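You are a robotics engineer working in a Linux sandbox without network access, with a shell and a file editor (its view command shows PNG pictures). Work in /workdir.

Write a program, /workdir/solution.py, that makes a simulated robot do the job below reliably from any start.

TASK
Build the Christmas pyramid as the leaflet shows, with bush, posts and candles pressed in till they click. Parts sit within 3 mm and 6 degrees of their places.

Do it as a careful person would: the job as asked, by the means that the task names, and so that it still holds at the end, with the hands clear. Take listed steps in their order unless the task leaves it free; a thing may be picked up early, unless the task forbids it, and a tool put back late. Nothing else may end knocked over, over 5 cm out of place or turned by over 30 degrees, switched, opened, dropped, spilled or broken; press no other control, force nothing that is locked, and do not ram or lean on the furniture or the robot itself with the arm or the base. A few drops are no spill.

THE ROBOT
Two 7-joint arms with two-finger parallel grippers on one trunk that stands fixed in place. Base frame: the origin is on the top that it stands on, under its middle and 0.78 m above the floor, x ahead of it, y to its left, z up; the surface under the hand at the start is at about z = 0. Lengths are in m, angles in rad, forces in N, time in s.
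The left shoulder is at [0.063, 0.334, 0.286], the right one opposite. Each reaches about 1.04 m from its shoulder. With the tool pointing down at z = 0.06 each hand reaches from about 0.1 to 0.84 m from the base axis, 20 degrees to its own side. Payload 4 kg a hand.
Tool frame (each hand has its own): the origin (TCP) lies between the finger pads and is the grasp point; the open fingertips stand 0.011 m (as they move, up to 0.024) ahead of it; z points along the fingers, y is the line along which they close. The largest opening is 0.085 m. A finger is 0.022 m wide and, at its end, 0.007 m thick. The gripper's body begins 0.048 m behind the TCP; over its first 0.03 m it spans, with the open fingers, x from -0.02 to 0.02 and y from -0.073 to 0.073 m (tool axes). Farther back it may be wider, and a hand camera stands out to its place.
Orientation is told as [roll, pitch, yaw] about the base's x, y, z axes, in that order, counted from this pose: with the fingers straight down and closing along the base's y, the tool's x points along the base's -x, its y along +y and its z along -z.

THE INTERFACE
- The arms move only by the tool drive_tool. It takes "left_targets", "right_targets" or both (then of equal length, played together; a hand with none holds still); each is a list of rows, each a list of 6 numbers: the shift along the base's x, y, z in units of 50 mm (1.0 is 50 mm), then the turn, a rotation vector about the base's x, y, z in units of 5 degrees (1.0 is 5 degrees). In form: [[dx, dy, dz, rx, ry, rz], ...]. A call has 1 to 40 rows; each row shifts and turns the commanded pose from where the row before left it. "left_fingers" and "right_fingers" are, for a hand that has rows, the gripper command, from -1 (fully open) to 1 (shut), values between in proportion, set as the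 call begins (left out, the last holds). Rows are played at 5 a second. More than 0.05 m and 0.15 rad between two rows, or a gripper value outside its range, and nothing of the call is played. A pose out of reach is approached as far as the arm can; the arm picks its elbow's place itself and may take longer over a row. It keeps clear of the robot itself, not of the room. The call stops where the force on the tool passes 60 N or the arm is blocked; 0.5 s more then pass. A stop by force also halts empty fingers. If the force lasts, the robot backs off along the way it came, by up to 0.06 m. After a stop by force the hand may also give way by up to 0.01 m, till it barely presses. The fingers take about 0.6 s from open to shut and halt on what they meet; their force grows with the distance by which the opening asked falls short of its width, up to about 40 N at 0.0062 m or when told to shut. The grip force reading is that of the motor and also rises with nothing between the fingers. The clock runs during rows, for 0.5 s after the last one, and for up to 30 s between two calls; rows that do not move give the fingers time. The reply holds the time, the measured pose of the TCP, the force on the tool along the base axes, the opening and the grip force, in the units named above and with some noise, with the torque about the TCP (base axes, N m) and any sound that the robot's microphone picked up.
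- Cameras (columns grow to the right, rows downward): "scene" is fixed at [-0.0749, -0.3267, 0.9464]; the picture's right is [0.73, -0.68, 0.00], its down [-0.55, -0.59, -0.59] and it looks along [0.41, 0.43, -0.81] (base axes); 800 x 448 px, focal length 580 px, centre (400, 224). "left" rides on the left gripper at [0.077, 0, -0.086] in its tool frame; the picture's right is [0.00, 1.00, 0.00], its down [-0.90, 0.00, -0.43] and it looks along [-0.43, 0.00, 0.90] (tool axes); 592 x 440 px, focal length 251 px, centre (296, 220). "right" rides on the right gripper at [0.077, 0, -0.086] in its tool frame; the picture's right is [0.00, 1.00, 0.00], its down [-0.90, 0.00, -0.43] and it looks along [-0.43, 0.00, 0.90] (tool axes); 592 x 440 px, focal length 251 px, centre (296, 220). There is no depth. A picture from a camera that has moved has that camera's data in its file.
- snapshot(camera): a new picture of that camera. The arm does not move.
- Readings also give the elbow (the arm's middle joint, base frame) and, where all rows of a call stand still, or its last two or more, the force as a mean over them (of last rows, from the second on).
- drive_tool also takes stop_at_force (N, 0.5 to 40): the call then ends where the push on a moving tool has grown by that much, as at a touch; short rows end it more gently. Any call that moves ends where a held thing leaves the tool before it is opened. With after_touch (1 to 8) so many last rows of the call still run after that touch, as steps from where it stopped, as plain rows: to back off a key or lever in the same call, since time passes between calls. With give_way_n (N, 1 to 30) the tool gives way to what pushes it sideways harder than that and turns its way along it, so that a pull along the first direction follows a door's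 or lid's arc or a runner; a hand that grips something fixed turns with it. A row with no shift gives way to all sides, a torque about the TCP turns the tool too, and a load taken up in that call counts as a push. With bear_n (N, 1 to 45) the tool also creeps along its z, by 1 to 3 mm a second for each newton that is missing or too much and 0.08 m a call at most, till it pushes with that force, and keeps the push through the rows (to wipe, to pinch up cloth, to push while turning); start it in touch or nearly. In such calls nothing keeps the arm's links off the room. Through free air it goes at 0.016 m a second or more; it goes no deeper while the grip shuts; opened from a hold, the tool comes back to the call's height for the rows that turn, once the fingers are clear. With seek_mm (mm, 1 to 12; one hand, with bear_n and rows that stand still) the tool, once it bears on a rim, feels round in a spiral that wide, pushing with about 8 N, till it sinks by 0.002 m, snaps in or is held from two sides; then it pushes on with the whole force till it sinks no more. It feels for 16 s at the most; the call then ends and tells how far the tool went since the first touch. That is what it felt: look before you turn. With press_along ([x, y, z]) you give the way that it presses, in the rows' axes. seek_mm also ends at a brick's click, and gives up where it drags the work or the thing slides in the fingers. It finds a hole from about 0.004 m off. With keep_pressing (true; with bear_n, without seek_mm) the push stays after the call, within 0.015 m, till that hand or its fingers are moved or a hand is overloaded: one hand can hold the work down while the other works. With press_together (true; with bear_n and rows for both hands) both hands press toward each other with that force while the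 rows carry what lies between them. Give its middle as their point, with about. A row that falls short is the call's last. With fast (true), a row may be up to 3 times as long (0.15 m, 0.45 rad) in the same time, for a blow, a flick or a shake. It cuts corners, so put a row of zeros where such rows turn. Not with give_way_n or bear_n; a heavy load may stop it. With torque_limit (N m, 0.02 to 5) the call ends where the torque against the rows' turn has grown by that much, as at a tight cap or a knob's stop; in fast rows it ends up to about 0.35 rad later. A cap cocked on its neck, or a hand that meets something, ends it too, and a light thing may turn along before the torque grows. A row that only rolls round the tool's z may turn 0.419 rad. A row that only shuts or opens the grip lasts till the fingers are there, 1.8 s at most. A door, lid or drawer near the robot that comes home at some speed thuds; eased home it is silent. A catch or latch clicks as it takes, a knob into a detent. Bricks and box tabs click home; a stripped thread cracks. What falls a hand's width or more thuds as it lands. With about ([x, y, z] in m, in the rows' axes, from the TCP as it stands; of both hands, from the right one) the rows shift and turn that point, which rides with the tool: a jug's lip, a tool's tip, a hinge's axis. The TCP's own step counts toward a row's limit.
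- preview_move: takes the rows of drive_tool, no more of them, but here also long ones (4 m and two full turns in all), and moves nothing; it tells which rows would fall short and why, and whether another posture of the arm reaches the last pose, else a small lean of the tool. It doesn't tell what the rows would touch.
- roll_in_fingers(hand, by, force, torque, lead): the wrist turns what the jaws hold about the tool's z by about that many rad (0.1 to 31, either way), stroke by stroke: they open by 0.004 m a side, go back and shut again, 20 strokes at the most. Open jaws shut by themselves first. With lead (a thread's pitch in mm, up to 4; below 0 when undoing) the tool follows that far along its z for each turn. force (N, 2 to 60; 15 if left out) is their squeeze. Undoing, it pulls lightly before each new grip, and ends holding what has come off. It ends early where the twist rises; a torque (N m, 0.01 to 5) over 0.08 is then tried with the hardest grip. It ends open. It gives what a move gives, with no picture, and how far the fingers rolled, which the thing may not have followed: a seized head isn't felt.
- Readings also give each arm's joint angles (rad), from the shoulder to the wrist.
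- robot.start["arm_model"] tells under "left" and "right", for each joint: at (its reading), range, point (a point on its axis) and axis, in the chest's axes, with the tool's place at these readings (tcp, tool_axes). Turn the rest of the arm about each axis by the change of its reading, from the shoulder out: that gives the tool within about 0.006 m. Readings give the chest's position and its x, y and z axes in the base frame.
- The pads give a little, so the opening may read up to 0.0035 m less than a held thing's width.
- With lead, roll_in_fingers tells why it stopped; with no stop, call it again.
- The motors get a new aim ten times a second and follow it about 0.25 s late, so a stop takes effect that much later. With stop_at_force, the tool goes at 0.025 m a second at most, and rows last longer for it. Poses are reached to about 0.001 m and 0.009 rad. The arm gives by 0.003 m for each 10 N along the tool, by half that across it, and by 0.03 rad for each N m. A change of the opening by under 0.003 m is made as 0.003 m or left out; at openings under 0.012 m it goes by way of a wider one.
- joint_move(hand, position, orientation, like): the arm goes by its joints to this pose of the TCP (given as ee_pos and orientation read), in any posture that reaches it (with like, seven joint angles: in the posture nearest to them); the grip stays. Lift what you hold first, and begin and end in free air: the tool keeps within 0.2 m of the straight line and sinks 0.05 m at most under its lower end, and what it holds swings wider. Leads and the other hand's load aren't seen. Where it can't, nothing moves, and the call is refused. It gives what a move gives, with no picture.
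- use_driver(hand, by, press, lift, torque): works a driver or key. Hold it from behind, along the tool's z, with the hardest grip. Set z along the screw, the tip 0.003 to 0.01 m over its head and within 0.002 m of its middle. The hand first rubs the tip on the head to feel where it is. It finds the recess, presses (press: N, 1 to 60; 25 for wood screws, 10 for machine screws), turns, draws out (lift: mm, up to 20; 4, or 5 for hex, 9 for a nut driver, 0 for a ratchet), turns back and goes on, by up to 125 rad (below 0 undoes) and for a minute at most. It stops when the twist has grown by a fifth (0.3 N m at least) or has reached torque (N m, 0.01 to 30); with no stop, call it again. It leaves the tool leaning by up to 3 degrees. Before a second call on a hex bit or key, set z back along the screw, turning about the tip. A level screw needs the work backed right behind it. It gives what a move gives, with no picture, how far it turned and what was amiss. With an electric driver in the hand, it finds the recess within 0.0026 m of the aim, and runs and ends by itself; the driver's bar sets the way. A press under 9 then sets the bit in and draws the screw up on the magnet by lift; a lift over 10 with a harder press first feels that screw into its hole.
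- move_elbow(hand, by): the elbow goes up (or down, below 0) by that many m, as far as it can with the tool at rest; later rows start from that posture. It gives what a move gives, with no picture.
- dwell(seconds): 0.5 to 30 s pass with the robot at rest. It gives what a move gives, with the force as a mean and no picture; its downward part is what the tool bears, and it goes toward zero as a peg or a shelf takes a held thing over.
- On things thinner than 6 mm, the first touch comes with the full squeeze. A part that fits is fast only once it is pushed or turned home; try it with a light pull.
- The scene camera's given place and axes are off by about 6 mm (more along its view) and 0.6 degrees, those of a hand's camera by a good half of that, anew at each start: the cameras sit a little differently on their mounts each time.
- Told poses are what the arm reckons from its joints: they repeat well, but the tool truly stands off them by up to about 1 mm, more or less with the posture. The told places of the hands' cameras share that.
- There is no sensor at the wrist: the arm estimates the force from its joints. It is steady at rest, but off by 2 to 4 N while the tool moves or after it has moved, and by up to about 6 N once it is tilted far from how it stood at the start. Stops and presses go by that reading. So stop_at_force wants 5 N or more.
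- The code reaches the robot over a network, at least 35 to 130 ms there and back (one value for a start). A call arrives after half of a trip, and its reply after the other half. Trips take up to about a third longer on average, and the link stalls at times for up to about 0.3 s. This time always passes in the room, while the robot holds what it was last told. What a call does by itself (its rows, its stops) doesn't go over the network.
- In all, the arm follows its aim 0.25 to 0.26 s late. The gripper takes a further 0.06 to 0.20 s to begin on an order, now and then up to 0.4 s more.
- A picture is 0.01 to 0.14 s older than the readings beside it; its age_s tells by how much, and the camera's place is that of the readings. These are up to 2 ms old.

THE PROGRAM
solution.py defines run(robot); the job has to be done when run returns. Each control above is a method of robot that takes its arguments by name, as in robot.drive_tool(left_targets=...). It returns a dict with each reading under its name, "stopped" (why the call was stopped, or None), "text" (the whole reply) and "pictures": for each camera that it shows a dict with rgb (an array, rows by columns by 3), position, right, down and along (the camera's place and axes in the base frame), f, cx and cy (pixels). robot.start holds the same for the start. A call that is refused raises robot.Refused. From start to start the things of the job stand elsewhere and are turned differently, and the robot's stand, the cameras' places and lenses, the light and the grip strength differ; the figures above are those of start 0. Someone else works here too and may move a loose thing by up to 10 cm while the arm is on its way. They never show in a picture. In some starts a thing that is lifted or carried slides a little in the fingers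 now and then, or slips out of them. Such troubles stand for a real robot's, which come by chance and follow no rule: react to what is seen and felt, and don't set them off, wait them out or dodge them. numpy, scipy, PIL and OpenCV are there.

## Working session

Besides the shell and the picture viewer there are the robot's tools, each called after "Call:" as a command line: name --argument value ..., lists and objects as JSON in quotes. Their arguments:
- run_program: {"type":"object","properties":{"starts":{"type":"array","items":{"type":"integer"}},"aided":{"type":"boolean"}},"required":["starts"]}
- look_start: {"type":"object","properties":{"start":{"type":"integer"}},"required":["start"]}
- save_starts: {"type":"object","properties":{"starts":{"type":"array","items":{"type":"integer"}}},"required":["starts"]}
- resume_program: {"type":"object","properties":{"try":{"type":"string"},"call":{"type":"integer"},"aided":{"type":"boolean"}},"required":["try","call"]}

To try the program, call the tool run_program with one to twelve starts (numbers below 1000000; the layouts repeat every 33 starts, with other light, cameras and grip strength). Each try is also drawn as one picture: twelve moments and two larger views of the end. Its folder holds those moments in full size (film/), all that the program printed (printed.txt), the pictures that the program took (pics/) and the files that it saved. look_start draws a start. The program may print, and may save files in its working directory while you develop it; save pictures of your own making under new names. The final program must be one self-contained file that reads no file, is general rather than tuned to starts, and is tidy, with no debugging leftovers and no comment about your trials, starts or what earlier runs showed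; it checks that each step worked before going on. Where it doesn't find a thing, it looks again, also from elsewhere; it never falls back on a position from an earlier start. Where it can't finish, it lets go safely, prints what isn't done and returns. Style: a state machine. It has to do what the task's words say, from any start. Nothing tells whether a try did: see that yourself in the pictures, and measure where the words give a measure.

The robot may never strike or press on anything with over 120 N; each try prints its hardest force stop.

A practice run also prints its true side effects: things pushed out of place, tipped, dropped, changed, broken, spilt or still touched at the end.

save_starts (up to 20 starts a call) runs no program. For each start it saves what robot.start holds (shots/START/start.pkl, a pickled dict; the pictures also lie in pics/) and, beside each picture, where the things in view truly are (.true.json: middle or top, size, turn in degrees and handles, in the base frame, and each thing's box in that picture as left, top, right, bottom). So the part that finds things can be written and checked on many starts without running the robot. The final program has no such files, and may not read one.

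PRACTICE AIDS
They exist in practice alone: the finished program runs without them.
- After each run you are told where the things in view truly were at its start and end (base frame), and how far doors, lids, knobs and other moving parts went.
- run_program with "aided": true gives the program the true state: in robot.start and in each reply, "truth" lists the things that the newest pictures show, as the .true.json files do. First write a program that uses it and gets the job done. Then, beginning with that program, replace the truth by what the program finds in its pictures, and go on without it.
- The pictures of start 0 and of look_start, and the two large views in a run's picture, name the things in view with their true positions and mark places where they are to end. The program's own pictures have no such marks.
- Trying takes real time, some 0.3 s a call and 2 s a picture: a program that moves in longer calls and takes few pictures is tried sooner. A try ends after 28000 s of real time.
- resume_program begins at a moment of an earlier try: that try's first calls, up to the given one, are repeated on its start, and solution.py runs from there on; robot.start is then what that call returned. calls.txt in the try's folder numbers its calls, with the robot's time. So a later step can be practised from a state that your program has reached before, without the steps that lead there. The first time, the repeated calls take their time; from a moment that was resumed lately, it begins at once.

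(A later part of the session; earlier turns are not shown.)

```bash
cd /workdir && cat src/70_plan.py
```

```text
# ---------------------------------------------------------------- the leaflet's steps, and ways to grip

@dataclass
class Step:
    kind: Kind
    parent: Kind
    seats: list         # poses in the parent's frame
    depth: float        # the way from the first touch to the seat
    clicks: bool = False
    droop: float = 0.0  # by which the part sags in its seat once it is let go

    def resting(self, parent, number):
        return parent.place @ self.seats[number] @ pose(rotation=turn(Y * self.droop))


def seat(x, y, z, yaw=0.0):
    return pose(np.array([x, y, z]) * MM, turn(Z * yaw))


SHOULDER, TIP = 152.5 * MM, 176 * MM    # heights on the spindle
STEPS = {step.kind: step for step in (
    Step(BUSH, FOOT, [seat(0, 0, 20)], 8 * MM, clicks=True),
    Step(SPINDLE, FOOT, [seat(0, 0, 23)], 20 * MM),
    Step(TURNTABLE, SPINDLE, [seat(0, 0, 25, math.pi)], 151 * MM),
    Step(SPRUCE, TURNTABLE, [seat(*at, 6) for at in SPRUCE_RINGS], 6 * MM),
    Step(POST, FOOT, [seat(*at, 20) for at in POST_SOCKETS], 10 * MM, clicks=True),
    Step(BEAM, FOOT, [seat(0, 0, 152, math.pi / 2)], 47 * MM),
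    Step(CANDLE, FOOT, [seat(*at, 20) for at in CANDLE_CUPS], 11 * MM, clicks=True),
    Step(HUB, SPINDLE, [pose(SHOULDER * Z)], TIP - SHOULDER),
    Step(VANE, HUB, [shifted(frame, 6 * MM * Z) for frame in VANE_SOCKETS], 12 * MM, droop=4.7 * DEG))}
THREADED = (TURNTABLE, BEAM, HUB)   # these go over the spindle


@dataclass(eq=False)
class Grasp:
    tool: np.ndarray    # in the part's frame
    point: np.ndarray
    width: float
    cost: float
    firm: bool = True   # good enough to fit the part with, not only to move it


def pinch(point, width, reach, pitches, cost=0.0, yaws=(0,), roll=0, firm=True):
    """Grasps on a point of a part, with the fingertips `reach` mm beyond it."""
    point, grasps = np.array(point) * MM, []
    for yaw, pitch in itertools.product(yaws, pitches):
        rotation = turn(X * roll * DEG) @ tool_turn(yaw * DEG, pitch * DEG)
        tool = pose(point + (reach * MM - fingertip(width * MM)) * rotation[:, 2], rotation)
        grasps.append(Grasp(tool, point, width * MM, cost + abs(pitch) / 30, firm))
    return grasps


def pokes(site, point, pitches):
    """Ways to set the shut fingertips on a point in the room, as grasps on the thing at a site."""
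    grasps, back = [], inverse(site.place)
    for yaw, pitch in itertools.product(steps(8, 1) * 2 * math.pi if site.thing.kind.folds else (0,), pitches):
        rotation = tool_turn(yaw, pitch * DEG)
        lowest = np.array([-11 * MM * np.sign(pitch), 0, fingertip(0)])
        grasps.append(Grasp(back @ pose(point - rotation @ lowest, rotation), carry(back, point), 0.0, abs(pitch) / 15))
    return grasps


def blade_edges(place):
    """The lower and the higher edge of a vane's blade, near its end."""
    return sorted(carry(place @ BLADE_FRAME, MM * np.array([(80, 20, 0), (80, -20, 0)])), key=lambda point: point[2])


SLANTS = (0, 12, -12, 25, -25, 40, -40, 55, -55)
STEEP = (48, -48, 55, -55, 62, -62)     # for raising a part that lies
ACROSS = (90, -90, 70, -70, 110, -110)  # for moving it as it lies
UNDER = (125, -125, 135, -135)          # for a part that lies upside down


def along(*spots):
    """Grasps for moving a slim part as it lies, each at a height on it and with its width there."""
    return [grasp for rank, (height, width) in enumerate(spots)
            for grasp in pinch((0, 0, height), width, 4, ACROSS[:2], 0.3 * rank, firm=False)
            + pinch((0, 0, height), width, 1.5, ACROSS[2:], 0.3 * rank, firm=False)]


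GRASPS = {
    BUSH: pinch((0, 0, 17), 19.8, 6, (0,))
    + pinch((0, 0, 19), 19.8, 3, SLANTS[1:5], 0.5)
    + pinch((0, 0, 12.5), 19.8, 0.5, STEEP, firm=False)
    + pinch((0, 0, 10.5), 19.8, 0.5, UNDER, firm=False)
    + along((11.5, 19.8)),
    SPINDLE: pinch((0, 0, 120), 7.6, 15, SLANTS)
    + pinch((0, 0, 75), 7.6, -1.5, STEEP, 1.0)
    + along((70, 7.6), (42, 7.6), (105, 7.6), (12, 7.6)),
    TURNTABLE: pinch((0, 0, 21), 20, 4, (50, 58, -42), yaws=(0, 60))
    + pinch((0, 0, 20), 20, 9, (0,), yaws=(0, 30, 60, 90)),
    SPRUCE: pinch((0, 0, 26), 22.4, 7, SLANTS)
    + pinch((0, 0, 26), 22.4, 2.5, STEEP, 1.0)
    + along((21, 24), (32, 22.4), (8, 25), (-1, 16.8)),
    POST: pinch((0, 0, 100), 16, 15, (0,))
    + pinch((0, 0, 105), 16, 8, SLANTS[1:], 0.5)
    + pinch((0, 0, 100), 16, 0, STEEP, 1.0)
    + pinch((0, 0, 70), 15, 0, STEEP, 2.0)
    + along((72, 15), (48, 15.5), (96, 15.5), (20, 17), (122, 17)),
    BEAM: pinch((0, 0, 7), 26, 4, (0,))
    + pinch((0, 0, 7), 26, 1.5, (0, 12, -12), 0.5)
    + pinch((30, 0, 7), 26, 4, (0,), 0.8, (0, 180))
    + pinch((0, 0, 9), 26, 1.5, SLANTS[3:7], 0.5)
    + pinch((60, 0, 7), 26, 1.5, (0, 12, -12), 1.0, (0, 180), firm=False),
    CANDLE: pinch((0, 0, 45), 13.6, 15, (0,))
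    + pinch((0, 0, 48), 13.6, 6, SLANTS[1:], 0.7)
    + pinch((0, 0, 42), 13.6, -1.5, STEEP, 1.0)
    + along((33, 13.6), (56, 13.6), (8, 13.6)),
    HUB: pinch((0, 0, 28), 17.2, 7, (0,), yaws=(0, 30))
    + pinch((0, 0, 30), 17.2, 4, SLANTS[1:5], 0.7)
    + pinch((0, 0, 29), 17.2, 4, STEEP[:2], 1.0, (0, 30), firm=False)
    + pinch((0, 0, 3), 58, 5, ACROSS[:1] + UNDER[:1], 1.0, (0, 15, 30, 45), firm=False),
    VANE: pinch((14, 0, 18.5), 7.9, 4, SLANTS[:5], 0, (0, 180))
    + pinch((14, 0, 18.5), 7.9, 1.5, SLANTS[:7], 0.5, (0, 180))
    + pinch((35, 0, 19.3), 28, 4, SLANTS[:7], 1.0, (0, 180), 30, firm=False)
    + pinch((85, 0, 19.3), 42, 2, SLANTS, 2.0, (0, 180), 30, firm=False)
    + [grasp for x, width in ((35, 28), (60, 36), (85, 42))
       for grasp in pinch((x, 0, 19.3), width, 3, [180 + slant for slant in SLANTS], -3, (0, 180), 30, firm=False)]
    + [grasp for roll, width in ((50, 13.4), (68, 13.2), (87, 11.4), (-92, 11.4))
       for grasp in pinch((17, 0, 18.5), width, 2.5, SLANTS[:7], 2.0, (0, 180), roll, firm=False)]
    + pinch((0, 0, 0), 10, 2, ACROSS, 0.5, (90, 270), firm=False)
    + pinch((0, 0, 5), 7.8, 1.5, UNDER + (145, -145), 0, (0, 180), firm=False)
    + pinch((0, 0, 4), 7.8, 4, (180,), -4, (0, 180), firm=False),
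}


# ---------------------------------------------------------------- choosing a hand, a grasp and where they go

BACK = 0.05         # how far from a part a hand comes in and draws off
AWKWARD = 12.0      # the cost of a wrist that is bent backward and would straighten as the hand rises


@dataclass(eq=False)
class Site:
    """A place where a thing is or could be put."""
    thing: Thing
    place: np.ndarray
    rise: float = 0.025     # how far straight up the hand has to be free
    seat: int = None
    cost: float = 0.0
    steady: bool = True     # it stays as it is put there


@dataclass(order=True)
class Stance:
    """One way for a hand to stand at a site; its opening and its way off are set once it has been judged."""
    cost: float
    site: Site = field(compare=False)
    place: np.ndarray = field(compare=False)
    tool: np.ndarray = field(compare=False)
    opening: float = field(compare=False, default=None)
    away: np.ndarray = field(compare=False, default=None)


@dataclass
class Plan:
    hand: Hand
    grasp: Grasp
    take: Stance
    put: Stance


def likenesses(kind, place):
    """The poses that look like this one; of a round part that lies, the first has a level y axis."""
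    if not kind.folds and place[2, 2] < 0.9:
        place = place @ pose(rotation=turn(Z * math.atan2(place[2, 1], place[2, 0])))
    return [place @ spin for spin in kind.turns()]


class Stances:
    """The stances for one hand and grasp, cheapest first, each judged only when its turn comes."""

    def __init__(self, planner, hand, grasp, sites):
        self.planner, self.world, self.hand, self.grasp, self.sites = planner, planner.world, hand, grasp, sites
        self.queue = None

    @property
    def bound(self):
        return 0.0 if self.queue is None else self.queue[0].cost if self.queue else math.inf

    @property
    def best(self):
        return self.queue[0] if self.queue and self.queue[0].away is not None else None

    def advance(self):
        if self.queue is None:
            self.queue = sorted(self.reachable())
            return
        stance = heapq.heappop(self.queue)
        choice = min(self.ways_in(stance), key=lambda way: way[0], default=None)
        if choice:
            stance.cost, stance.opening, stance.away = stance.cost + choice[0], *choice[1:]
            heapq.heappush(self.queue, stance)

    def cheapest(self):
        while self.bound < math.inf and not self.best:
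            self.advance()
        return self.best

    def reachable(self):
        for site in self.sites:
            for place in likenesses(site.thing.kind, site.place):
                tool = place @ self.grasp.tool
                across = -self.hand.side * tool[1, 3]
                if tool[2, 2] < -0.35 and across < 0.22 and self.world.height(jaws_shape(half_mm(self.grasp.width)), tool) > 1.2 * MM:
                    joints, cost = self.hand.arm.best(tool)
                    if cost < 8:
                        if abs(joints[4]) > 1.6 and self.hand.arm.glide(joints, shifted(tool, 0.22 * Z)) is None:
                            cost += AWKWARD
                        cost += site.cost + 0.1 * abs(joints - self.hand.joints).max() + 0.8 * (1 + tool[2, 2])
                        yield Stance(cost + self.planner.distrust(self.hand, tool), site, place, tool)

    def room(self, stance, opening, offsets):
        shape, least = hand_shape(half_mm(opening)), math.inf
        for offset in offsets:
            tool = shifted(stance.tool, offset)
            least = min(least, self.world.clearance(shape, tool, self.hand.other.parked_links, stance.site.thing))
            if least < 1.5 * MM or self.world.height(shape, tool) < 1.2 * MM:
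                return 0.0
        return least

    def clears_part(self, stance, opening, away):
        shape, part = hand_shape(half_mm(opening)), [(stance.site.thing.kind.shape, stance.place)]
        return all(nearness(shape, shifted(stance.tool, d * away), part) > 0.8 * MM for d in (0, 0.006, 0.013, 0.022, 0.035))

    def ways_in(self, stance):
        """The openings and directions that have room at a stance, each with what its nearness to things costs."""
        tool, arm, rise = stance.tool, self.hand.arm, stance.site.rise
        least = self.room(stance, self.grasp.width, [s * Z for s in (0, rise, *np.arange(0.012, rise, 0.025), rise + 0.03)])
        joints = arm.best(tool)[0]
        if not least or self.world.forearm_room(self.hand, joints) < 0.01:
            return
        if any(arm.glide(joints, shifted(tool, by)) is None for by in (-BACK * tool[:3, 2], (rise + 0.05) * Z)):
            return
        other_arm = self.hand.other.parked_links
        robot = min(self.world.robot_room(hand_shape(20), shifted(tool, up * Z), other_arm) for up in (0, 0.1))
        if robot < 4 * MM:
            return
        for slack in (8 * MM, 5 * MM, 3 * MM) if self.grasp.width else (0.0,):
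            opening = self.grasp.width + 2 * slack
            for away in (Z, -tool[:3, 2]) if tool[2, 2] > -0.99 else (-tool[:3, 2],):
                room = min(least, self.room(stance, opening, [d * away for d in (0, 0.015, 0.03, BACK)]))
                if room and self.clears_part(stance, opening, away):
                    cost = 3 * max(0.0, 1 - room / 0.012) ** 2 + 1.5 * max(0.0, 1 - robot / 0.05) + 60 * (8 * MM - slack)
                    yield cost, opening, away
                    if room >= min(least, 0.008):
                        return


class Planner:
    """Finds ways to move parts; it grows wary of stances that went wrong."""

    def __init__(self, world):
        self.world, self.failures = world, []

    def distrust(self, hand, tool):
        return 2.0 * sum(other is hand and bool(np.less(gap(tool, failed), (0.025, 0.35)).all())
                         for other, failed in self.failures)

    def seats(self, thing):
        """The free seats for a part; those that keep a rotor balanced cost less."""
        step = STEPS[thing.kind]
        taken = [t.seat for t in self.world.fitted(thing.kind)]
        sites = [Site(thing, self.world.first(step.parent).place @ place, step.depth + 0.01, number)
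                 for number, place in enumerate(step.seats) if number not in taken]
        for site in sites if step.parent is HUB else ():
            site.cost = 0.7 * np.linalg.norm(sum(step.seats[number][:3, 0] for number in [site.seat, *taken]))
        return sites

    def spare_sites(self, thing, attitudes=None):
        """Free places on the mat at which a part can be set down to be gripped anew."""
        world, kind = self.world, thing.kind
        slab, place = world.mat
        half = slab.solids[0].outline.max(0) - 0.04
        spots = carry(place, list(itertools.product(np.arange(-half[0], half[0], 0.02), np.arange(-half[1], half[1], 0.02), [0])))
        cloud = np.concatenate([carry(where, shape.sparse) for shape, where in world.bodies(thing)])
        room = np.array([(np.linalg.norm(level(cloud - spot), axis=1) - 0.3 * cloud[:, 2]).min() for spot in spots])
        room = np.minimum(room, np.minimum(world.zone_room(spots) - 0.04, 0.12)) - 0.3 * np.maximum(0, 0.24 - spots[:, 0])
        sites = []
        for _ in range(5):
            spot, cost = spots[room.argmax()], 10 * (0.12 - room.max())
            room[np.linalg.norm(spots - spot, axis=1) < 0.08] = -1
            for rank, (roll, pitch) in enumerate(kind.spares if attitudes is None else attitudes):
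                for yaw in (0,) if (roll, pitch) == (0, 0) and not kind.folds else steps(8, 1) * 2 * math.pi / max(kind.folds, 1):
                    lying = laid(kind.shape, rest_turn(yaw, roll, pitch), spot)
                    if nearness(kind.shape, lying, world.bodies(thing)) > 0.012:
                        sites.append(Site(thing, lying, cost=cost + 2 * rank + 2 * max(0.0, lying[0, 2]),
                                          steady=(roll, pitch) in kind.rests))
        return sites

    def move(self, takes, puts, active, limit=12.0, grasps=None):
        """The cheapest plan that takes a part from one of some sites to one of some others."""
        grasps = grasps or [grasp for grasp in GRASPS[takes[0].thing.kind] if grasp.firm or puts[0].seat is None]
        ways = [(grasp.cost + 0.7 * (hand is not active), *(Stances(self, hand, grasp, sites) for sites in (takes, puts)))
                for grasp in grasps for hand in self.world.hands]
        while True:
            cost, take, put = min(((c + t.bound + p.bound, t, p) for c, t, p in ways), key=lambda way: way[0])
            if cost > limit:
                return None
            if take.best and put.best:
                log('cost', cost, take.best.cost, put.best.cost, detail=True)  #dev
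                return Plan(take.hand, take.grasp, take.best, put.best)
            (take if not take.best and (put.best or take.bound <= put.bound) else put).advance()

    def fit(self, take, active):
        """A plan that takes a part straight to a seat."""
        return self.move([take], self.seats(take.thing), active)

    def set_down(self, take, active, spare, then=None):
        """A plan that sets a part down at one of some sites from which there is a way on."""
        for _ in range(10):
            plan = spare and self.move([take], spare, active, 20.0)
            if not plan or not then or then(plan.put.site, plan.hand):
                return plan
            spare.remove(plan.put.site)
        return None

    def regrip(self, take, active):
        return self.set_down(take, active, self.spare_sites(take.thing), self.fit)

    def right(self, take, active):
        """A plan that leaves an overturned part more nearly the right way up."""
        kind = take.thing.kind
        better = [a for a in kind.spares + kind.tips if lean_of(rest_turn(0, *a)) < lean_of(take.place) - 30 * DEG]
        return self.set_down(take, active, self.spare_sites(take.thing, better))

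    def flatten(self, take, active):
        """A plan that presses on the raised edge of a fallen vane's blade, if that has room to come down."""
        low, high = blade_edges(take.place)
        if take.thing.kind is not VANE or not 35 * DEG < lean_of(take.place) < 100 * DEG or high[2] - low[2] < 6 * MM:
            return None
        landing = low + math.dist(low, high) * unit(level(high - low)) + 5 * MM * Z
        landing = landing + np.outer((-0.035, -0.015, 0.01), take.place[:3, 0])
        if min(shape.distance(carry(inverse(where), landing)).min() for shape, where in self.world.bodies(take.thing)) < 9 * MM:
            return None
        if max(self.world.floor(point, VANE) for point in landing) > low[2] + 5 * MM:
            return None
        return self.poke(take, high + 8 * MM * Z, (0, 20, 35), active)

    def swivel(self, take, active):
        """A plan that moves an overturned part, as it lies, to where it can be flattened or righted."""
        rest = max(take.thing.kind.rests, key=lambda a: rest_turn(0, *a)[2] @ likenesses(take.thing.kind, take.place)[0][2, :3])
        return self.set_down(take, active, self.spare_sites(take.thing, [rest]),
                             lambda site, hand: self.flatten(site, hand) or self.right(site, hand))

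    def make_room(self, take, active):
        """A plan that takes away a loose part which keeps the hands from this one."""
        world, thing, everything = self.world, take.thing, self.world.things

        def ways(without):
            world.things = [t for t in everything if t not in without]
            count = sum(bool(self.stance(hand, grasp, [take])) for grasp in GRASPS[thing.kind] for hand in world.hands)
            world.things = everything
            return count

        near = sorted((t for t in everything if t.kind in STEPS and not t.parent and t is not thing),
                      key=lambda t: nearness(thing.kind.shape, thing.place, [t.body], 0.2))[:3]
        at_present = ways(())
        for blockers in (*itertools.combinations(near, 1), *itertools.combinations(near, 2), near):
            for blocker in blockers if ways(blockers) > at_present else ():
                aside = [site for site in self.spare_sites(blocker) if math.dist(site.place[:3, 3], thing.middle) > 0.15]
                plan = self.set_down(self.site_of(blocker), active, aside)
                if plan:
                    return plan
        return None

    def site_of(self, thing):
        return Site(thing, thing.place, self.world.way_out(thing))

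    def next_move(self, things, active):
        """A plan that fits one of these loose parts, or else brings that nearer."""
        takes, ways = [self.site_of(thing) for thing in things], (self.flatten, self.regrip, self.right, self.swivel, self.make_room)
        detours = (way(take, active) for way in ways for take in takes)
        return self.move(takes, self.seats(things[0]), active) or next(filter(None, detours), None)

    def poke(self, site, point, pitches, active):
        """A plan that brings shut fingertips to a point over a thing."""
        sites = [replace(site, rise=0.025)]
        return self.move(sites, sites, active, 20.0, pokes(site, point, pitches))

    def stance(self, hand, grasp, sites):
        return Stances(self, hand, grasp, sites).cheapest()
```

```bash
cd /workdir && cat src/80_job.py
```

```text
# ---------------------------------------------------------------- the job

class State(enum.Enum):
    SURVEY = enum.auto()        # look over the whole table
    SEARCH = enum.auto()        # look round one spot
    FIND = enum.auto()          # bring the list of parts up to date from those pictures
    CHOOSE = enum.auto()        # plan the leaflet's next step
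    APPROACH = enum.auto()      # hover over the part and measure it
    FLATTEN = enum.auto()       # lay a vane that lies on its blade's edge flat
    GRASP = enum.auto()
    ALIGN = enum.auto()         # carry it over its seat and measure both, with the other hand looking on
    INSERT = enum.auto()
    SET_DOWN = enum.auto()      # put it on the mat, to be gripped anew
    RELEASE = enum.auto()
    CHECK = enum.auto()         # see that it sits in its seat
    PRESS = enum.auto()         # press on a part that has not clicked yet
    SQUARE = enum.auto()        # turn the turntable or the hub back to where the leaflet has it
    INSPECT = enum.auto()       # look round the finished pyramid
    RECOVER = enum.auto()
    FINISH = enum.auto()
    END = enum.auto()


SURVEY_SPOTS = [(0.23, 0.57, 0), (0.40, 0.52, 10), (0.40, 0.32, 10), (0.40, 0.10, 10), (0.25, 0.08, 0)]
HOPS = np.concatenate([[0 * X], 1.1 * MM * circle(8)[[0, 4, 2, 6, 1, 5, 3, 7]], 2.1 * MM * circle(12)])
LEEWAYS = (0.0, 0.008, 0.016, 0.025, 0.04, 0.06, 0.1)   # by which a hand may reach in among the clutter for a part
HOVER = 0.02    # the height over its seat's mouth at which a part is measured
MOST_SECONDS, MOST_MISHAPS, MOST_DETOURS, MOST_SEARCHES = 3300, 40, 12, 6
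TROUBLES = (Failed, ArithmeticError, LookupError, ValueError)   # the latter from pictures that show too little


class Job:
    def __init__(self, robot):
        self.link = Link(robot)
        self.hands = [Hand(self.link, name) for name in HANDS]
        self.hands[0].other, self.hands[1].other = self.hands[::-1]
        self.world = World(self.hands)
        self.planner = Planner(self.world)
        self.hand = self.hands[0]       # the one that works; the other is parked or looks on
        self.watched = False
        self.plan = self.part = None
        self.stance = None              # while the fingers are round a part
        self.views, self.box, self.spot = [], None, None
        self.mishaps, self.mirages = [], []
        self.unheard = []               # parts that are down in their seats, but were not heard to click
        self.surveys = self.searches = self.approaches = self.tries = self.detours = self.squarings = 0
        self.inspected = False

    @property
    def strain(self):
        """The share of its patience that the job has used up."""
        return max(self.link.readings["t"] / MOST_SECONDS, len(self.mishaps) / MOST_MISHAPS, self.detours / MOST_DETOURS)

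    @property
    def quitting(self):
        return self.strain >= 1

    def run(self, state=State.SURVEY):
        while state is not State.END:
            checkpoint(self, state)  #dev
            try:
                state = getattr(self, "on_" + (state if self.strain < 1.1 else State.FINISH).name.lower())()
            except TROUBLES as trouble:
                if not isinstance(trouble, Failed): log('EXCEPTION', traceback.format_exc())  #dev
                print(f"{state.name.lower()}: {trouble}")
                log('FAILED', state.name, trouble)  #dev
                self.mishaps.append(state)
                state = State.RECOVER

    # ------------------------------------------------------------ moving and looking

    def park(self, hand):
        self.watched = False
        if gap(hand.tool, hand.parking)[0] > 0.02:
            go(self.world, hand, hand.parking)

    def use(self, hand):
        self.park(hand.other)
        self.hand = hand

    def look_from(self, tools):
        views = []
        for tool in tools:
            try:
                go(self.world, self.hand, tool)
            except NoWay as trouble:
                log('skipped view', trouble)  #dev
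                continue
            views.append(self.hand.look())
        return views

    def look_round(self, point, distance, stride):
        self.use(self.hand)
        if len(ring(self.world, self.hand, point, distance)) < 5:
            self.use(min(self.hands, key=lambda hand: math.dist(hand.arm.shoulder, point)))
        self.views = self.look_from(ring(self.world, self.hand, point, distance)[::stride])
        self.box, self.spot = around(point, 0.2), None

    def calibrate_camera(self):
        foot, mount = self.world.first(FOOT), self.hand.mount
        views = self.look_from(ring(self.world, self.hand, foot.middle, 0.35))
        if len(views) < 4:
            raise Failed("too few views of the foot")
        foot.place = calibrate(mount, views, FOOT.shape, foot.place)
        spots = carry(foot.place, 0.04 * circle(40) + 0.02 * Z)
        colours = np.concatenate([view.lookup(view.rgb, view.project(spots)) for view in views])
        mount.cast[:2] = np.median(tones(colours), 0)[:2] - FOOT_TONE
        mount.known = True
        log('calibrated', self.hand.name, len(views), eul(mount.error), eul(foot.place), mount.cast, min(refine(FOOT.shape, foot.place, [v], [.001] * 6, slacks=(1, 1, .8)).score for v in views))  #dev

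    def call_onlooker(self):
        """Brings the other hand to where it sees the held part from the side."""
        seated = self.goal() @ inverse(self.hand.grip)
        for tool in side_views(self.world, self.hand, [seated, shifted(seated, BACK * self.plan.put.away)])[:4]:
            try:
                travel(self.world, self.hand.other, tool)
            except NoWay as trouble:
                log('no side view', trouble)  #dev
                continue
            self.watched = True
            log('onlooker', tooleul(tool), detail=True)  #dev
            return

    def side_view(self):
        """The onlooker's picture, in a list that is empty if there is no onlooker."""
        views = [self.hand.other.look()] if self.watched else []
        for view in views:
            register(self.world, view)
        return views

    def track_host(self, views):
        """Measures the spindle or the rotor that the held part is to go on."""
        world, kind = self.world, self.part.kind
        host = SPINDLE if kind in THREADED else STEPS[kind].parent
        if host is SPINDLE:
            return track_spindle(world, views)
        return host is FOOT or track_rotor(world, world.first(host), views)

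    # ------------------------------------------------------------ fitting a part

    def goal(self):
        """The seat's pose, turned as the plan has the part go in."""
        kind, put = self.part.kind, self.plan.put
        place = self.world.first(STEPS[kind].parent).place @ STEPS[kind].seats[put.site.seat]
        if not kind.folds:
            return spun_like(place, put.place)
        return min(likenesses(kind, place), key=lambda like: gap(like, put.place)[1])

    def off_plan(self):
        """Whether the hand would stand elsewhere at the seat than where it is known to have room."""
        return not np.less(gap(self.goal() @ inverse(self.hand.grip), self.plan.put.tool), (6 * MM, 4.5 * DEG)).all()

    def replan(self, to_seat=True):
        """Finds a way to put the part as it is now held into a seat, or else on the mat."""
        self.use(self.hand)
        planner, grasp = self.planner, replace(self.plan.grasp, tool=inverse(self.hand.grip))
        choices = [planner.spare_sites, planner.seats][:1 + grasp.firm][::-1 if to_seat and not self.quitting else 1]
        put = next(filter(None, (planner.stance(self.hand, grasp, sites(self.part)) for sites in choices)), None)
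        if not put:
            raise Failed(f"no place to put the {self.part.kind.name}")
        self.plan = Plan(self.hand, grasp, self.plan.take, put)
        log('REPLAN', put.site.seat, put.cost, tooleul(put.tool))  #dev
        return State.SET_DOWN if put.site.seat is None else State.ALIGN

    def steer(self, place):
        """Brings the held part's lower end to a pose more finely than the arm's own steps."""
        hand, tilt = self.hand, np.zeros(3)
        hand.move(place @ inverse(hand.grip), 0.06)
        for _ in range(3):
            miss = level(place[:3, 3] - hand.held[:3, 3])
            log('  miss', miss * 1000, detail=True)  #dev
            if np.linalg.norm(miss) < 0.4 * MM:
                break
            lever = hand.held[2, 3] - hand.tool[2, 3]
            spin = np.cross(Z, miss) / lever
            if np.linalg.norm(miss) > 0.7 * MM or np.linalg.norm(tilt + spin) > 1.6 * DEG or abs(lever) > 0.07:
                hand.step(miss)
            else:
                hand.step(np.zeros(3), spin)
                tilt += spin

    def work_in(self, way, spare=2 * MM):
        """Lowers the held part by a vector, or to within `spare` of that; where it stands on a rim, it tries beside."""
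        hand, down = self.hand, unit(way)
        end, last = hand.tool[:3, 3] + way, HOPS[0]
        for hop in HOPS[:21 if self.tries else 9]:
            if hop.any():
                hand.drive([np.r_[-2.5 * MM * down, 0, 0, 0], np.r_[hop - last, 0, 0, 0]])
            hand.sink(down, (end - hand.tool[:3, 3]) @ down)
            log('  in', np.linalg.norm(way) * 1000, 'hop', hop[:2] * 1000, 'left', (end - hand.tool[:3, 3]) @ down * 1000, 'off', (hand.held[:3, 3] - self.goal()[:3, 3]) * 1000, detail=not hop.any() and (end - hand.tool[:3, 3]) @ down < spare)  #dev
            if (end - hand.tool[:3, 3]) @ down < spare or self.link.clicked:
                return
            if not hop.any(): show('blocked', hand.look(), [(self.part.kind.shape, hand.held)], (), hand.held[:3, 3]); log('  truth', truth_of(self.link, self.part))  #dev
            last = hop
        raise Failed(f"the {self.part.kind.name} does not go in")

    def thread(self, goal):
        """Passes the held part over the spindle's tip and shoulder."""
        spindle = self.world.first(SPINDLE).place
        self.steer(pose(carry(spindle, (TIP + 3 * MM) * Z), goal[:3, :3]))
        self.work_in(-11 * MM * spindle[:3, 2])
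        self.work_in(-(TIP - SHOULDER - 3 * MM) * spindle[:3, 2])

    def reach_in(self, stance, tool):
        self.hand.move(shifted(tool, 0.03 * stance.away))
        self.stance = stance
        self.hand.move(tool, 0.05, stop_at_force=12)

    def let_go(self):
        stance, self.stance, self.hand.load = self.stance, None, None
        self.hand.open(stance.opening)
        self.hand.move(shifted(self.hand.tool, BACK * stance.away), 0.06)

    def count_as_fitted(self):
        part, step = self.part, STEPS[self.part.kind]
        part.parent, part.seat = self.world.first(step.parent), self.plan.put.site.seat
        part.place = step.resting(part.parent, part.seat)
        if part.kind in (TURNTABLE, HUB):
            part.place = spun_like(part.place, self.hand.tool @ self.hand.grip)
        part.fast = step.clicks and self.link.clicked

    def askew(self):
        """By how much the part's full rotor is turned from where the leaflet has it."""
        rotor = self.part.parent
        if rotor.kind not in THREADED or len(self.world.fitted(self.part.kind)) < self.part.kind.count:
            return 0.0
        wanted = self.world.first(FOOT).place @ STEPS[rotor.kind].seats[0]
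        return wrap(yaw_of(rotor.place) - yaw_of(wanted), 2 * math.pi / rotor.kind.folds)

    def undone(self):
        """The parts that are not known to be home, in the leaflet's order."""
        home = {kind: sum(t.fast or not step.clicks for t in self.world.fitted(kind)) for kind, step in STEPS.items()}
        return [kind for kind in STEPS for _ in range(kind.count - home[kind])]

    # ------------------------------------------------------------ states

    def on_survey(self):
        world, self.views = self.world, []
        aside, yaw = (0.04 * math.sin(2.1 * self.surveys) * (X + Y), math.pi + 0.4 * math.sin(1.3 * self.surveys))
        self.surveys += 1
        for hand in sorted(self.hands, key=lambda hand: hand is not self.hand):
            self.use(hand)
            self.views += self.look_from([pose(aside + (x, y * hand.side, 0.3), tool_turn(yaw, pitch * DEG))
                                          for x, y, pitch in SURVEY_SPOTS])
            if not world.first(FOOT):
                fits = search(FOOT, self.views, (0.2, 0.55, -0.3, 0.35), world)
                log('foot', [f.score for f in fits[:2]])  #dev
                if fits and fits[0].score > 0.2:
                    world.add(FOOT, min(likenesses(FOOT, fits[0].place), key=lambda place: abs(yaw_of(place))))
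            if world.first(FOOT) and not hand.mount.known:
                self.calibrate_camera()
        if not all(hand.mount.known for hand in self.hands):
            raise Failed("the foot has not been seen by both hands")
        foot = world.first(FOOT).place
        if not world.mat:
            world.mat = find_mat(self.views, foot)
            world.fence()
        self.box, self.spot = (0.03, 0.62, foot[1, 3] - 0.55, foot[1, 3] + 0.6), None
        return State.FIND

    def on_search(self):
        self.look_round(self.spot, 0.3, 2)
        return State.FIND

    def on_inspect(self):
        self.inspected = True
        self.look_round(self.world.first(FOOT).middle + 0.1 * Z, 0.3, 1)
        return State.FIND

    def on_find(self):
        world = self.world
        review_fitted(world, self.views)
        for thing in review_loose(world, [t for t in world.things if not t.parent and t.kind is not FOOT], self.views):
            world.remove(thing)
        leads = find_missing(world, self.views, self.box, self.mirages)
        self.views = []
        suspects = [t.middle for t in world.things if t.doubts]
        if self.quitting or not (suspects or any(world.missing(kind) for kind in STEPS)):
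            return State.CHOOSE
        self.searches += 1
        if self.searches > MOST_SEARCHES:
            return State.CHOOSE
        self.spot = next(iter(leads + suspects), None)
        return State.SEARCH if self.spot is not None and self.searches % 2 else State.SURVEY

    def on_choose(self):
        world, undone = self.world, self.undone()
        world.fence()
        if self.quitting or not undone:
            return State.FINISH if self.quitting or self.inspected else State.INSPECT
        kind = undone[0]
        self.part = next((t for t in world.fitted(kind) if STEPS[kind].clicks and not t.fast), None)
        if self.part:
            return State.PRESS
        loose = world.loose(kind)
        if not loose:
            return State.SURVEY if self.searches <= MOST_SEARCHES else State.FINISH
        in_the_way = [t for t in loose if np.linalg.norm(level(t.middle - world.first(FOOT).middle)) < 0.11]
        near_clutter = any(world.zone_room(carry(t.place, kind.shape.sparse)).min() < 0.04 for t in loose)
        for leeway in LEEWAYS if near_clutter else LEEWAYS[:1]:
            world.fence(leeway)
            self.plan = self.planner.next_move(in_the_way[:1] or loose, self.hand)
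            if self.plan:
                break
        else:
            world.fence()
            self.spot = loose[self.searches % len(loose)].middle
            self.searches += 1
            print(f"no way to take a {kind.name} to its place")
            return State.SEARCH if self.searches <= MOST_SEARCHES else State.FINISH
        self.part, self.tries = self.plan.take.site.thing, 0
        p = self.plan; log('PLAN', kind.name, p.hand.name, 'seat', p.put.site.seat, 'cost', p.take.cost, p.put.cost, 'grasp', tooleul(p.grasp.tool), 'take', tooleul(p.take.tool), round(p.take.opening * 1000), 'put', tooleul(p.put.tool), round(p.put.opening * 1000))  #dev
        return State.APPROACH

    def on_approach(self):
        world, take, grasp, part = self.world, self.plan.take, self.plan.grasp, self.part
        self.use(self.plan.hand)
        self.hand.open(take.opening)
        self.approaches += 1
        point, place, views = carry(take.place, grasp.point), take.place, []
        for last, leeway in ((False, (15 * MM, 25 * DEG)), (True, (5 * MM, 7 * DEG))):
            hover = shifted(place @ grasp.tool, BACK * take.away)
            if last:
                go(world, self.hand, hover)
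                views.append(self.hand.look())
            else:
                views = self.look_from(viewpoints(world, self.hand, hover, point, [part], 1))
            if not views:
                continue
            fit = locate(part.kind, place, views, world, occluders(world, part))
            log('close', fit.score, fit.count, 'moved', eul(inverse(take.place) @ fit.place), truth_of(self.link, Thing(part.kind, fit.place)), detail=fit.score > 0.55)  #dev
            show('close', views[-1], [(part.kind.shape, fit.place)], occluders(world, part))  #dev
            if fit.score < (0.38 if last else 0.3) and (last or fit.count > 50):
                self.spot = part.middle
                self.mirages.append((part.kind, part.place))
                world.remove(part)
                raise Failed(f"the {part.kind.name} is not where it was")
            if fit.score > 0.5 or last:
                part.place = place = fit.place if part.kind.folds else spun_like(fit.place, take.place)
            if not np.less(gap(place @ grasp.tool, take.tool), leeway).all():
                log('replanning', gap(place @ grasp.tool, take.tool))  #dev
                if self.approaches > 1:
                    self.planner.failures.append((self.hand, take.tool))
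                return State.CHOOSE
        near = [t for t in world.things if not t.parent and t.kind is not FOOT and t is not part and math.dist(t.middle, point) < 0.08]
        review_loose(world, near, views)
        self.approaches = 0
        return State.GRASP if grasp.width else State.FLATTEN

    def on_flatten(self):
        hand, part, (low, high) = self.hand, self.part, blade_edges(self.part.place)
        width, outward = math.dist(low, high), unit(level(high - low))
        angles = np.linspace(math.asin((high - low)[2] / width), 3.5 * MM / width, 14)
        arc = [low + width * (math.cos(angle) * outward + math.sin(angle) * Z) - 2 * MM * outward for angle in angles]
        log('FLATTEN', hand.name, tooleul(hand.tool), eul(self.part.place), truth_of(self.link, self.part))  #dev
        self.detours, self.spot = self.detours + 1, part.middle
        self.world.remove(part)
        hand.move(part.place @ self.plan.grasp.tool, 0.05, stop_at_force=12)
        try:
            hand.follow([shifted(hand.tool, point - carry(part.place, self.plan.grasp.point)) for point in arc])
        except NoWay:
            self.world.stands.append((VANE_HOLDER.shape, pose(arc[-1] - 4 * MM * Z)))
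        hand.step(BACK * Z)
        return State.SEARCH

    def on_grasp(self):
        hand, part, grasp = self.hand, self.part, self.plan.grasp
        tool = part.place @ grasp.tool
        lack = 1 * MM - self.world.height(jaws_shape(half_mm(grasp.width)), tool)
        self.reach_in(self.plan.take, shifted(tool, max(0.0, lack) * Z))
        off = inverse(tool) @ hand.tool
        hand.shut()
        log('grasped', hand.opening * 1000, 'of', grasp.width * 1000, eul(off), hand.reading('wrist_force'), detail=True)  #dev
        if abs(hand.opening - grasp.width + 0.5 * MM) > 3.5 * MM:
            raise Failed(f"the fingers missed the {part.kind.name}")
        hand.grip = inverse(grasp.tool @ pose(off[:3, 3] * (1, 0, 1), turn(rotvec(off) * Y)))
        hand.load, self.stance = part, None
        hand.step(self.world.way_out(part) * Z, speed=0.06)
        return State.SET_DOWN if self.plan.put.site.seat is None else State.ALIGN

    def on_align(self):
        world, hand, kind = self.world, self.hand, self.part.kind
        step = STEPS[kind]

        def above(height):
            return self.goal() @ pose((step.depth + height) * Z) @ inverse(hand.grip)

        hosts = world.all(step.parent) + world.all(BUSH) + world.all(SPINDLE) * (kind in THREADED)
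        tools = viewpoints(world, hand, above(HOVER), carry(self.goal(), step.depth * Z), hosts, 1 + (self.tries > 0))
        views = self.look_from(tools) or self.look_from([above(HOVER + 0.04)])
        if views and not track_foot(world, views):
            views += self.look_from(ring(world, hand, world.first(FOOT).middle, 0.4)[::3])
            track_foot(world, views)
        if self.off_plan():
            return self.replan()
        go(world, hand, above(HOVER))
        views.append(hand.look())
        if not track_foot(world, views):
            raise Failed("the foot is not seen")
        if self.off_plan():
            return self.replan()
        self.call_onlooker()
        side = self.side_view()
        if not self.track_host(views + side):
            raise Failed(f"the {kind.name}'s seat is not seen")
        fit = fit_grip(world, hand, views[-1:] + side, self.plan.grasp.point)
        for v in views[-1:] + side: show('grip', v, [(kind.shape, fit.place)], occluders(world, self.part))  #dev
        if not side: log('UNWATCHED', fit.score)  #dev
        if fit.score < 0.35:
            raise Failed(f"the {kind.name} is not seen in the fingers")
        hand.grip = inverse(hand.tool) @ fit.place
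        self.part.place = fit.place
        return self.replan() if self.off_plan() else State.INSERT

    def on_insert(self):
        hand, kind, goal = self.hand, self.part.kind, self.goal()
        step, axis, self.link.clicked = STEPS[kind], goal[:3, 2], False
        if kind in (TURNTABLE, BEAM):
            self.thread(goal)
        if kind is not TURNTABLE:
            self.steer(goal @ pose((0.018 if kind is BEAM else step.depth + 3 * MM) * Z))
        way = goal[:3, 3] - 1.5 * MM * axis - hand.held[:3, 3]
        self.work_in(way if kind is TURNTABLE else way @ axis * axis, 1.5 * MM + min(0.45 * step.depth, 5 * MM))
        if step.clicks and not self.link.clicked:
            hand.sink(-axis, 0.02, force=28 if hand.tool[2, 2] < -0.95 else 16)
            log('  pressed', self.link.clicked, (hand.held[:3, 3] - goal[:3, 3]) * 1000, detail=self.link.clicked)  #dev
        return State.RELEASE

    def on_set_down(self):
        hand, put = self.hand, self.plan.put
        self.detours += 1
        go(self.world, hand, shifted(put.place, 0.025 * Z) @ inverse(hand.grip))
        hand.move(shifted(put.place, 0.015 * Z) @ inverse(hand.grip), 0.05, stop_at_force=12)
        hand.sink(-Z, 0.016, force=3)
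        self.part.place, self.stance = put.place, put
        self.let_go()
        if put.site.steady:
            return State.CHOOSE
        self.spot = level(self.part.middle)
        self.world.remove(self.part)
        return State.SEARCH

    def on_release(self):
        self.count_as_fitted()
        self.plan.put.tool, self.stance = inverse(self.part.parent.place) @ self.hand.tool, self.plan.put
        self.searches, self.detours, self.squarings, self.inspected = 0, 0, 0, False
        self.let_go()
        self.part.fast = STEPS[self.part.kind].clicks and self.link.clicked
        return State.CHECK

    def on_check(self):
        world, part = self.world, self.part
        views = [self.hand.look(), *self.side_view()]
        for again in (False, True):
            if again:
                views += self.look_from(viewpoints(world, self.hand, self.hand.tool, part.middle, [part], 2))
            if part.parent.kind in THREADED:
                track_rotor(world, part.parent, views)
            if in_seat(world, part, views) or part.fast:
                log('FITTED', part.kind.name, part.seat, truth_of(self.link, part), 'askew', self.askew() / DEG)  #dev
                return State.SQUARE if abs(self.askew()) > 3 * DEG and self.squarings < 2 else State.CHOOSE
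        part.doubts, self.spot = SURE, part.middle
        raise Failed(f"the {part.kind.name} is not seen in its seat")

    def on_press(self):
        part, self.link.clicked = self.part, False
        rest, top = STEPS[part.kind].resting(part.parent, part.seat), part.kind.shape.skin[:, 2].max() * Z
        self.plan = self.planner.poke(Site(part, part.place), carry(part.place, top) + 6 * MM * Z, (0,), self.hand)
        proud = 0.0
        if self.plan:
            hand, over = self.plan.hand, self.plan.take.tool
            self.use(hand)
            go(self.world, hand, shifted(over, BACK * Z))
            hand.shut()
            hand.move(over, 0.05, stop_at_force=12)
            hand.sink(-Z, 0.034, force=46)
            proud = (carry(hand.tool, fingertip(0) * Z) - carry(rest, top))[2]
            hand.move(shifted(over, 0.03 * Z))
            log('  top press', self.link.clicked, proud * 1000)  #dev
        if not self.link.clicked:
            if part.doubted or proud > 3 * MM:
                part.parent = part.seat = None
                raise Failed(f"the {part.kind.name} is not down in its seat")
            self.unheard.append(part)
        part.place, part.fast, part.doubts = rest, True, 0
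        return State.CHOOSE

    def on_square(self):
        world, hand, rotor, put = self.world, self.hand, self.part.parent, self.plan.put
        self.squarings += 1
        angle, centre, tool = -self.askew(), rotor.place[:3, 3], rotor.place @ put.tool
        turns = [np.r_[0, 0, 0, angle * share * Z] for share in np.linspace(0, 1, 2 + int(abs(angle) / (2.5 * DEG)))]
        tools, shape = [nudge(tool, by, centre) for by in turns], hand_shape(half_mm(put.opening))
        fixed = [t.body for t in world.things if t is not rotor and t.parent is not rotor]
        log('SQUARE', angle / DEG)  #dev
        if hand.arm.glide(hand.joints, *tools) is None or any(
                nearness(shape, t, fixed) < 2 * MM or world.zone_room(carry(t, shape.sparse)).min() < 0 for t in tools):
            return State.CHOOSE
        go(world, hand, shifted(tool, BACK * put.away))
        self.reach_in(put, tool)
        hand.shut()
        hand.follow(tools[1:])
        world.shift(rotor, nudge(rotor.place, turns[-1], centre))
        self.let_go()
        return State.CHECK

    def on_recover(self):
        world, hand, failed = self.world, self.hand, self.mishaps[-1]
        if not world.mat:
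            return State.FINISH if self.quitting or self.surveys > MOST_SEARCHES else State.SURVEY
        if hand.has_lost_load:
            hand.load, self.spot = None, level(self.part.middle)
            if failed is State.INSERT:
                self.count_as_fitted()
                self.part.doubts = SURE
            else:
                world.remove(self.part)
            hand.step(BACK * Z, speed=0.06)
        if hand.load:
            self.tries += 1
            if self.tries > 1:
                self.planner.failures.append((hand, self.plan.put.tool))
            if world.room(hand, hand.tool) < 0.012:
                hand.step(world.way_out(self.part) * Z, speed=0.05)
            return self.replan(self.tries < 4)
        if self.stance:
            self.let_go()
        elif world.room(hand, hand.tool) < 1 * MM:
            hand.step(0.03 * Z, speed=0.05)
        if failed in (State.APPROACH, State.GRASP) and self.spot is None:
            self.planner.failures.append((self.plan.hand, self.plan.take.tool))
        return State.CHOOSE if self.spot is None or self.quitting else State.SEARCH

    def on_finish(self):
        hand, undone = self.hand, self.undone()
        try:
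            if hand.load and not hand.has_lost_load:
                hand.sink(-Z, self.world.height(*hand.load.body), force=3)
                hand.load = None
                hand.open(hand.opening + 0.012)
                hand.step(BACK * Z, speed=0.06)
            hand.load = None
            self.park(hand)
            self.park(hand.other)
        except TROUBLES as trouble:
            print(f"finish: {trouble}")
        faults = [kind.name for kind in undone] + [f"{t.kind.name} (no click heard)" for t in self.unheard]
        faults += [f"{t.kind.name} (not seen in its seat)" for t in self.world.things if t.doubted]
        print("not done: " + ", ".join(faults) if faults else "the pyramid is built")
        return State.END


def run(robot):
    Job(robot).run()
```

```bash
cd /workdir && cat dev/mc.py dev/dryall.py dev/off.py dev/sub.py lg.sh ev.sh; cat v/t30.py
```

```text
# python3 dev/mc.py KIND scatter|drop seed n : dead ends of the planner for a part lying at random
exec(open('/workdir/dev/off.py').read())
def log(*a,**k): pass
K={k.name:k for k in STEPS}
def stage(run,kind):
    "the last CHOOSE checkpoint at which this kind is next"
    L=open(f'/workdir/runs/{run}/log.txt').read().split('\n'); n=None
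    for i,l in enumerate(L):
        if '-- CHOOSE' in l: c=l.split('/')[0]
        if f' PLAN {kind.name} ' in l and 'seat None' not in l: n=c
    return ck(run,int(n))[0]
def sample(job,kind,mode,rng):
    w=job.world; t=w.loose(kind)[-1]; fy=w.first(FOOT).place[1,3]
    if kind is VANE:
        for o in w.loose(kind)[:-1]: w.things.remove(o)
    while True:
        if mode=='scatter': p=np.array([rng.uniform(.165,.535),fy+rng.uniform(.27,.48),0]); att=[(-32,11),(-32,11),(-32,11),(-50,4),(-87,-8),(94,-8)]
        else: p=np.array([rng.uniform(.15,.52),fy+rng.uniform(-.3,.35),0]); att=[(-32,11),(-32,11),(150,0),(150,0),(-87,-8),(94,-8)] if kind is VANE else kind.rests
        a=att[rng.integers(len(att))]; T=laid(kind.shape,rest_turn(rng.uniform(0,7),*a),p+.03*Z)
        for _ in range(4): T=shifted(T,-w.height(kind.shape,T)*Z*.999)
        if math.dist(p[:2],w.first(FOOT).place[:2,3])<.1: T=laid(kind.shape,T[:3,:3],p+.03*Z)
        if nearness(kind.shape,T,w.bodies(t))>.0004 and w.zone_room(carry(T,kind.shape.sparse)).min()>.002 and w.robot_room(kind.shape,T,[])>.01: t.place=T; return t,a
def settle(w,t,a):
    p=t.place; m=carry(p,t.kind.shape.middle); T=laid(t.kind.shape,rest_turn(math.atan2(p[1,0],p[0,0]),*a),np.r_[m[:2],.03])
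    for _ in range(4): T=shifted(T,-w.height(t.kind.shape,T)*Z*.999)
    t.place=T
def chain(job,t):
    w,P=job.world,job.planner; seq=[]; P.failures=[]
    for _ in range(6):
        job.searches=0; job.plan=None
        st=job.on_choose()
        if st is not State.APPROACH: return seq+['DEAD']
        p=job.plan; o=p.take.site.thing
        if p.put.site.seat is not None: return seq+['fit']
        if not p.grasp.width and getattr(p,'shove',None) is not None: seq.append('drag'); o.place=shifted(o.place,p.shove); o.place=shifted(o.place,-w.height(*o.body)*Z)
        elif not p.grasp.width: seq.append('flat'); settle(w,o,(-32,11) if o.place[2,1]<0 else (150,0))
        else:
            seq.append('move' if o is t else 'clear'); o.place=p.put.place
            if not p.put.site.steady: seq[-1]='tip'; settle(w,o,o.kind.spares[0] if o.kind.spares else (0,0))
    return seq+['LOOP']
print=lambda *a:None
if __name__=='__main__':
    kind,mode,seed,n=K[sys.argv[1]],sys.argv[2],int(sys.argv[3]),int(sys.argv[4]); only=list(map(int,sys.argv[5:]))
    runs=['023_start82','023_start77','023_start68','023_start75','022_start41','022_start57']
    for i in only or range(seed,seed+n):
        job=stage(runs[i%len(runs)],kind); t,a=sample(job,kind,mode,np.random.default_rng(i)); e=eul(t.place).round().astype(int).tolist(); t0=time.process_time()
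        builtins.print(i,e,'fy %.2f'%job.world.first(FOOT).place[1,3],' '.join(chain(job,t)),'%.0fs'%(time.process_time()-t0),flush=True)
# python3 dev/dryall.py run [run...]: dry run from the first CHOOSE checkpoint of each run
import sys; runs=[a for a in sys.argv[1:] if a!='-v']; sys.argv=[a for a in sys.argv if a=='-v' or a is sys.argv[0]]
exec(open('/workdir/dev/dry.py').read().replace("if __name__=='__main__'","if 0"))
for run in runs:
    run,_,n=run.partition(':')
    if not n: n=[l for l in open(f'/workdir/runs/{run}/log.txt') if '-- CHOOSE' in l][0].split('/')[0]
    job,st=ck(run,int(n)); f=job.link.robot; builtins.print('==',run,n,flush=True); DEV['calls']=0
    for t in job.world.things:
        if not t.parent: t.place=shifted(t.place,max(0,-job.world.height(*t.body))*Z)
    dry(f,job); sys.stdout.flush()
# offline: load the dev build and a checkpoint.  from dev.off import *
import sys,os
sys.argv=sys.argv
exec(compile(open('/workdir/solution.py').read(),'solution.py','exec'))
exec(open('/workdir/dev/fake.py').read())
def log(*a,detail=False): print(' '.join(map(fmt,a)))
def ck(run,n):
    start=int(run.split('start')[1])%33; f=Fake(start); link=Link(f)
    job,state=restore(f'/workdir/runs/{run}/ck/{n}.pkl',link)
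    if hasattr(job,'saved'): f.r.update(job.saved)
    else:
        row=[r for r in np.loadtxt(f'/workdir/runs/{run}/ck/index.txt',ndmin=2) if r[0]==n][0]
        for h,q in zip(job.hands,(row[2:9],row[9:16])): f.put(h.name,h.arm.forward(q)[2],q)
    link.readings.update(f.r); return job,state
import json
def pic(run,name):
    p=json.load(open(f'/workdir/runs/{run}/pics/{name}.json')); p['rgb']=cv2.imread(f'/workdir/runs/{run}/pics/{name}.png')[...,::-1].copy(); return p
def mont(ims,cols,out='/workdir/v/a.jpg'):
    ims=list(ims)
    while len(ims)%cols: ims.append(ims[0]*0)
    cv2.imwrite(out,np.vstack([np.hstack(ims[i:i+cols]) for i in range(0,len(ims),cols)])[...,::-1])
def zoom(v,items,c,half,size=300,others=()):
    uv=v.project(c); s=size/(2*half*v.focal/carry(inverse(v.camera),c)[2]); org=uv-size/2/s
    im=cv2.warpAffine(v.rgb,np.array([[s,0,-s*org[0]],[0,s,-s*org[1]]]),(size,size),flags=cv2.INTER_CUBIC)
    for sh,T in items:
        for q in (v.project(carry(T,v.contour(sh,T,others)[0]))-org)*s: cv2.circle(im,tuple((q*8).round().astype(int)),6,(0,255,255),-1,cv2.LINE_AA,3)
    return im

def pic_names(run):
    "call number -> picture name"
    import glob
    names=sorted((os.path.basename(n)[:-5] for n in glob.glob(f'/workdir/runs/{run}/pics/*.json')),key=lambda n:int(n.split('_')[0]))[3:]
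    snaps=[int(l.split()[0]) for l in open(f'/workdir/runs/{run}/calls.txt') if 'snapshot' in l]
    return dict(zip(snaps,names)) if len(snaps)==len(names) else {}
def sub(f,a,b,n=1):
    p='/workdir/src/'+f; s=open(p).read(); assert s.count(a)>=1,(f,a); assert n==0 or s.count(a)==n,(f,a,s.count(a)); open(p,'w').write(s.replace(a,b))
def cut(f,a,b,new):
    "replace from the start of a up to (not including) b"
    p='/workdir/src/'+f; s=open(p).read(); i=s.index(a); j=len(s) if b is None else s.index(b,i); open(p,'w').write(s[:i]+new+s[j:])
#!/bin/bash
# lg.sh run [from-call] [to-call] [all] : compact log ('all' = with detail lines)
uniq /workdir/runs/$1/log.txt | sed 's/stopped in row [0-9]* ([a-z]* hand): //; s/; the commanded pose.*//; s/ None//g; s/-0\.00/0/g; s/0\.00/0/g; s/-0\.0\([] ]\)/0\1/g; s/, / /g' | awk -F/ -v n=${2:-0} -v m=${3:-99999} '!(($1+0<n || $1+0>m) && $1 ~ /^[0-9]+$/)' | { if [ -n "$4" ]; then cat; else grep -v '^[0-9/]* ~'; fi; } | cut -c1-${W:-170}
#!/bin/bash
# ev.sh run from to : events only
W=${W:-125} ./lg.sh $1 ${2:-52} ${3:-99999} | grep -E 'DROP|FAILED|SKIP|said|found|gone|REPLAN|seat None|FLATTEN|  !|Error|stuck|replann|UNWATCH|SQUARE|REFUSED'"${X:+|$X}" | grep -vE 'holder|found [a-z]* \(\) \(\)|thud|slipped out|found [a-z]* \(0\.[0-3]' | sed 's/grasp.*//; s/joint_move was refused: //' | awk '{k=$0; sub(/^[^ ]* /,"",k); if(k==p){n++} else {if(n)print "   x" n; n=0; print}; p=k}'
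exec(open('/workdir/dev/mc.py').read().replace("if __name__=='__main__'","if 0"))
job,st=ck('023_start70',696); w,P=job.world,job.planner; t=w.loose(VANE)[0]; site=P.site_of(t)
G=[g for x in (14,17,20) for roll in (43,50) for reach in (2.5,4) for g in pinch((x,0,18.5),13.4,reach,(0,12,25,-25,40,-40,50,-50),0,(0,180),roll)]+[g for x in (36,45,55) for g in pinch((x,0,19.3),22.4+(x+11-30)*.344,3,SLANTS,0,(0,180),30)]
for h in job.hands:
  for g in G:
    tool=t.place@g.tool
    if tool[2,2]>=-.35 or w.height(jaws_shape(half_mm(g.width)),tool)<=1.2*MM: continue
    q,c=h.arm.best(tool); sh=hand_shape(half_mm(g.width)); L=h.other.parked_links
    if c>8 or w.robot_room(sh,tool,L)<0.004 or nearness(sh,tool,w.bodies(t))<.0015: continue
    S=Stances(P,h,g,[site]); stn=Stance(c,site,t.place,tool); o=g.width+.008; so=hand_shape(half_mm(o))
    if abs(tooleul(tool)[5])<90: continue
    builtins.print(h.name[0],(g.point*1000).round()[0],tooleul(tool),'h %.1f thing %.1f part %.1f'%(1000*w.height(so,tool),1000*nearness(so,tool,w.bodies(t)),1000*nearness(so,tool,[t.body])),len(list(S.ways_in(stn))))
```

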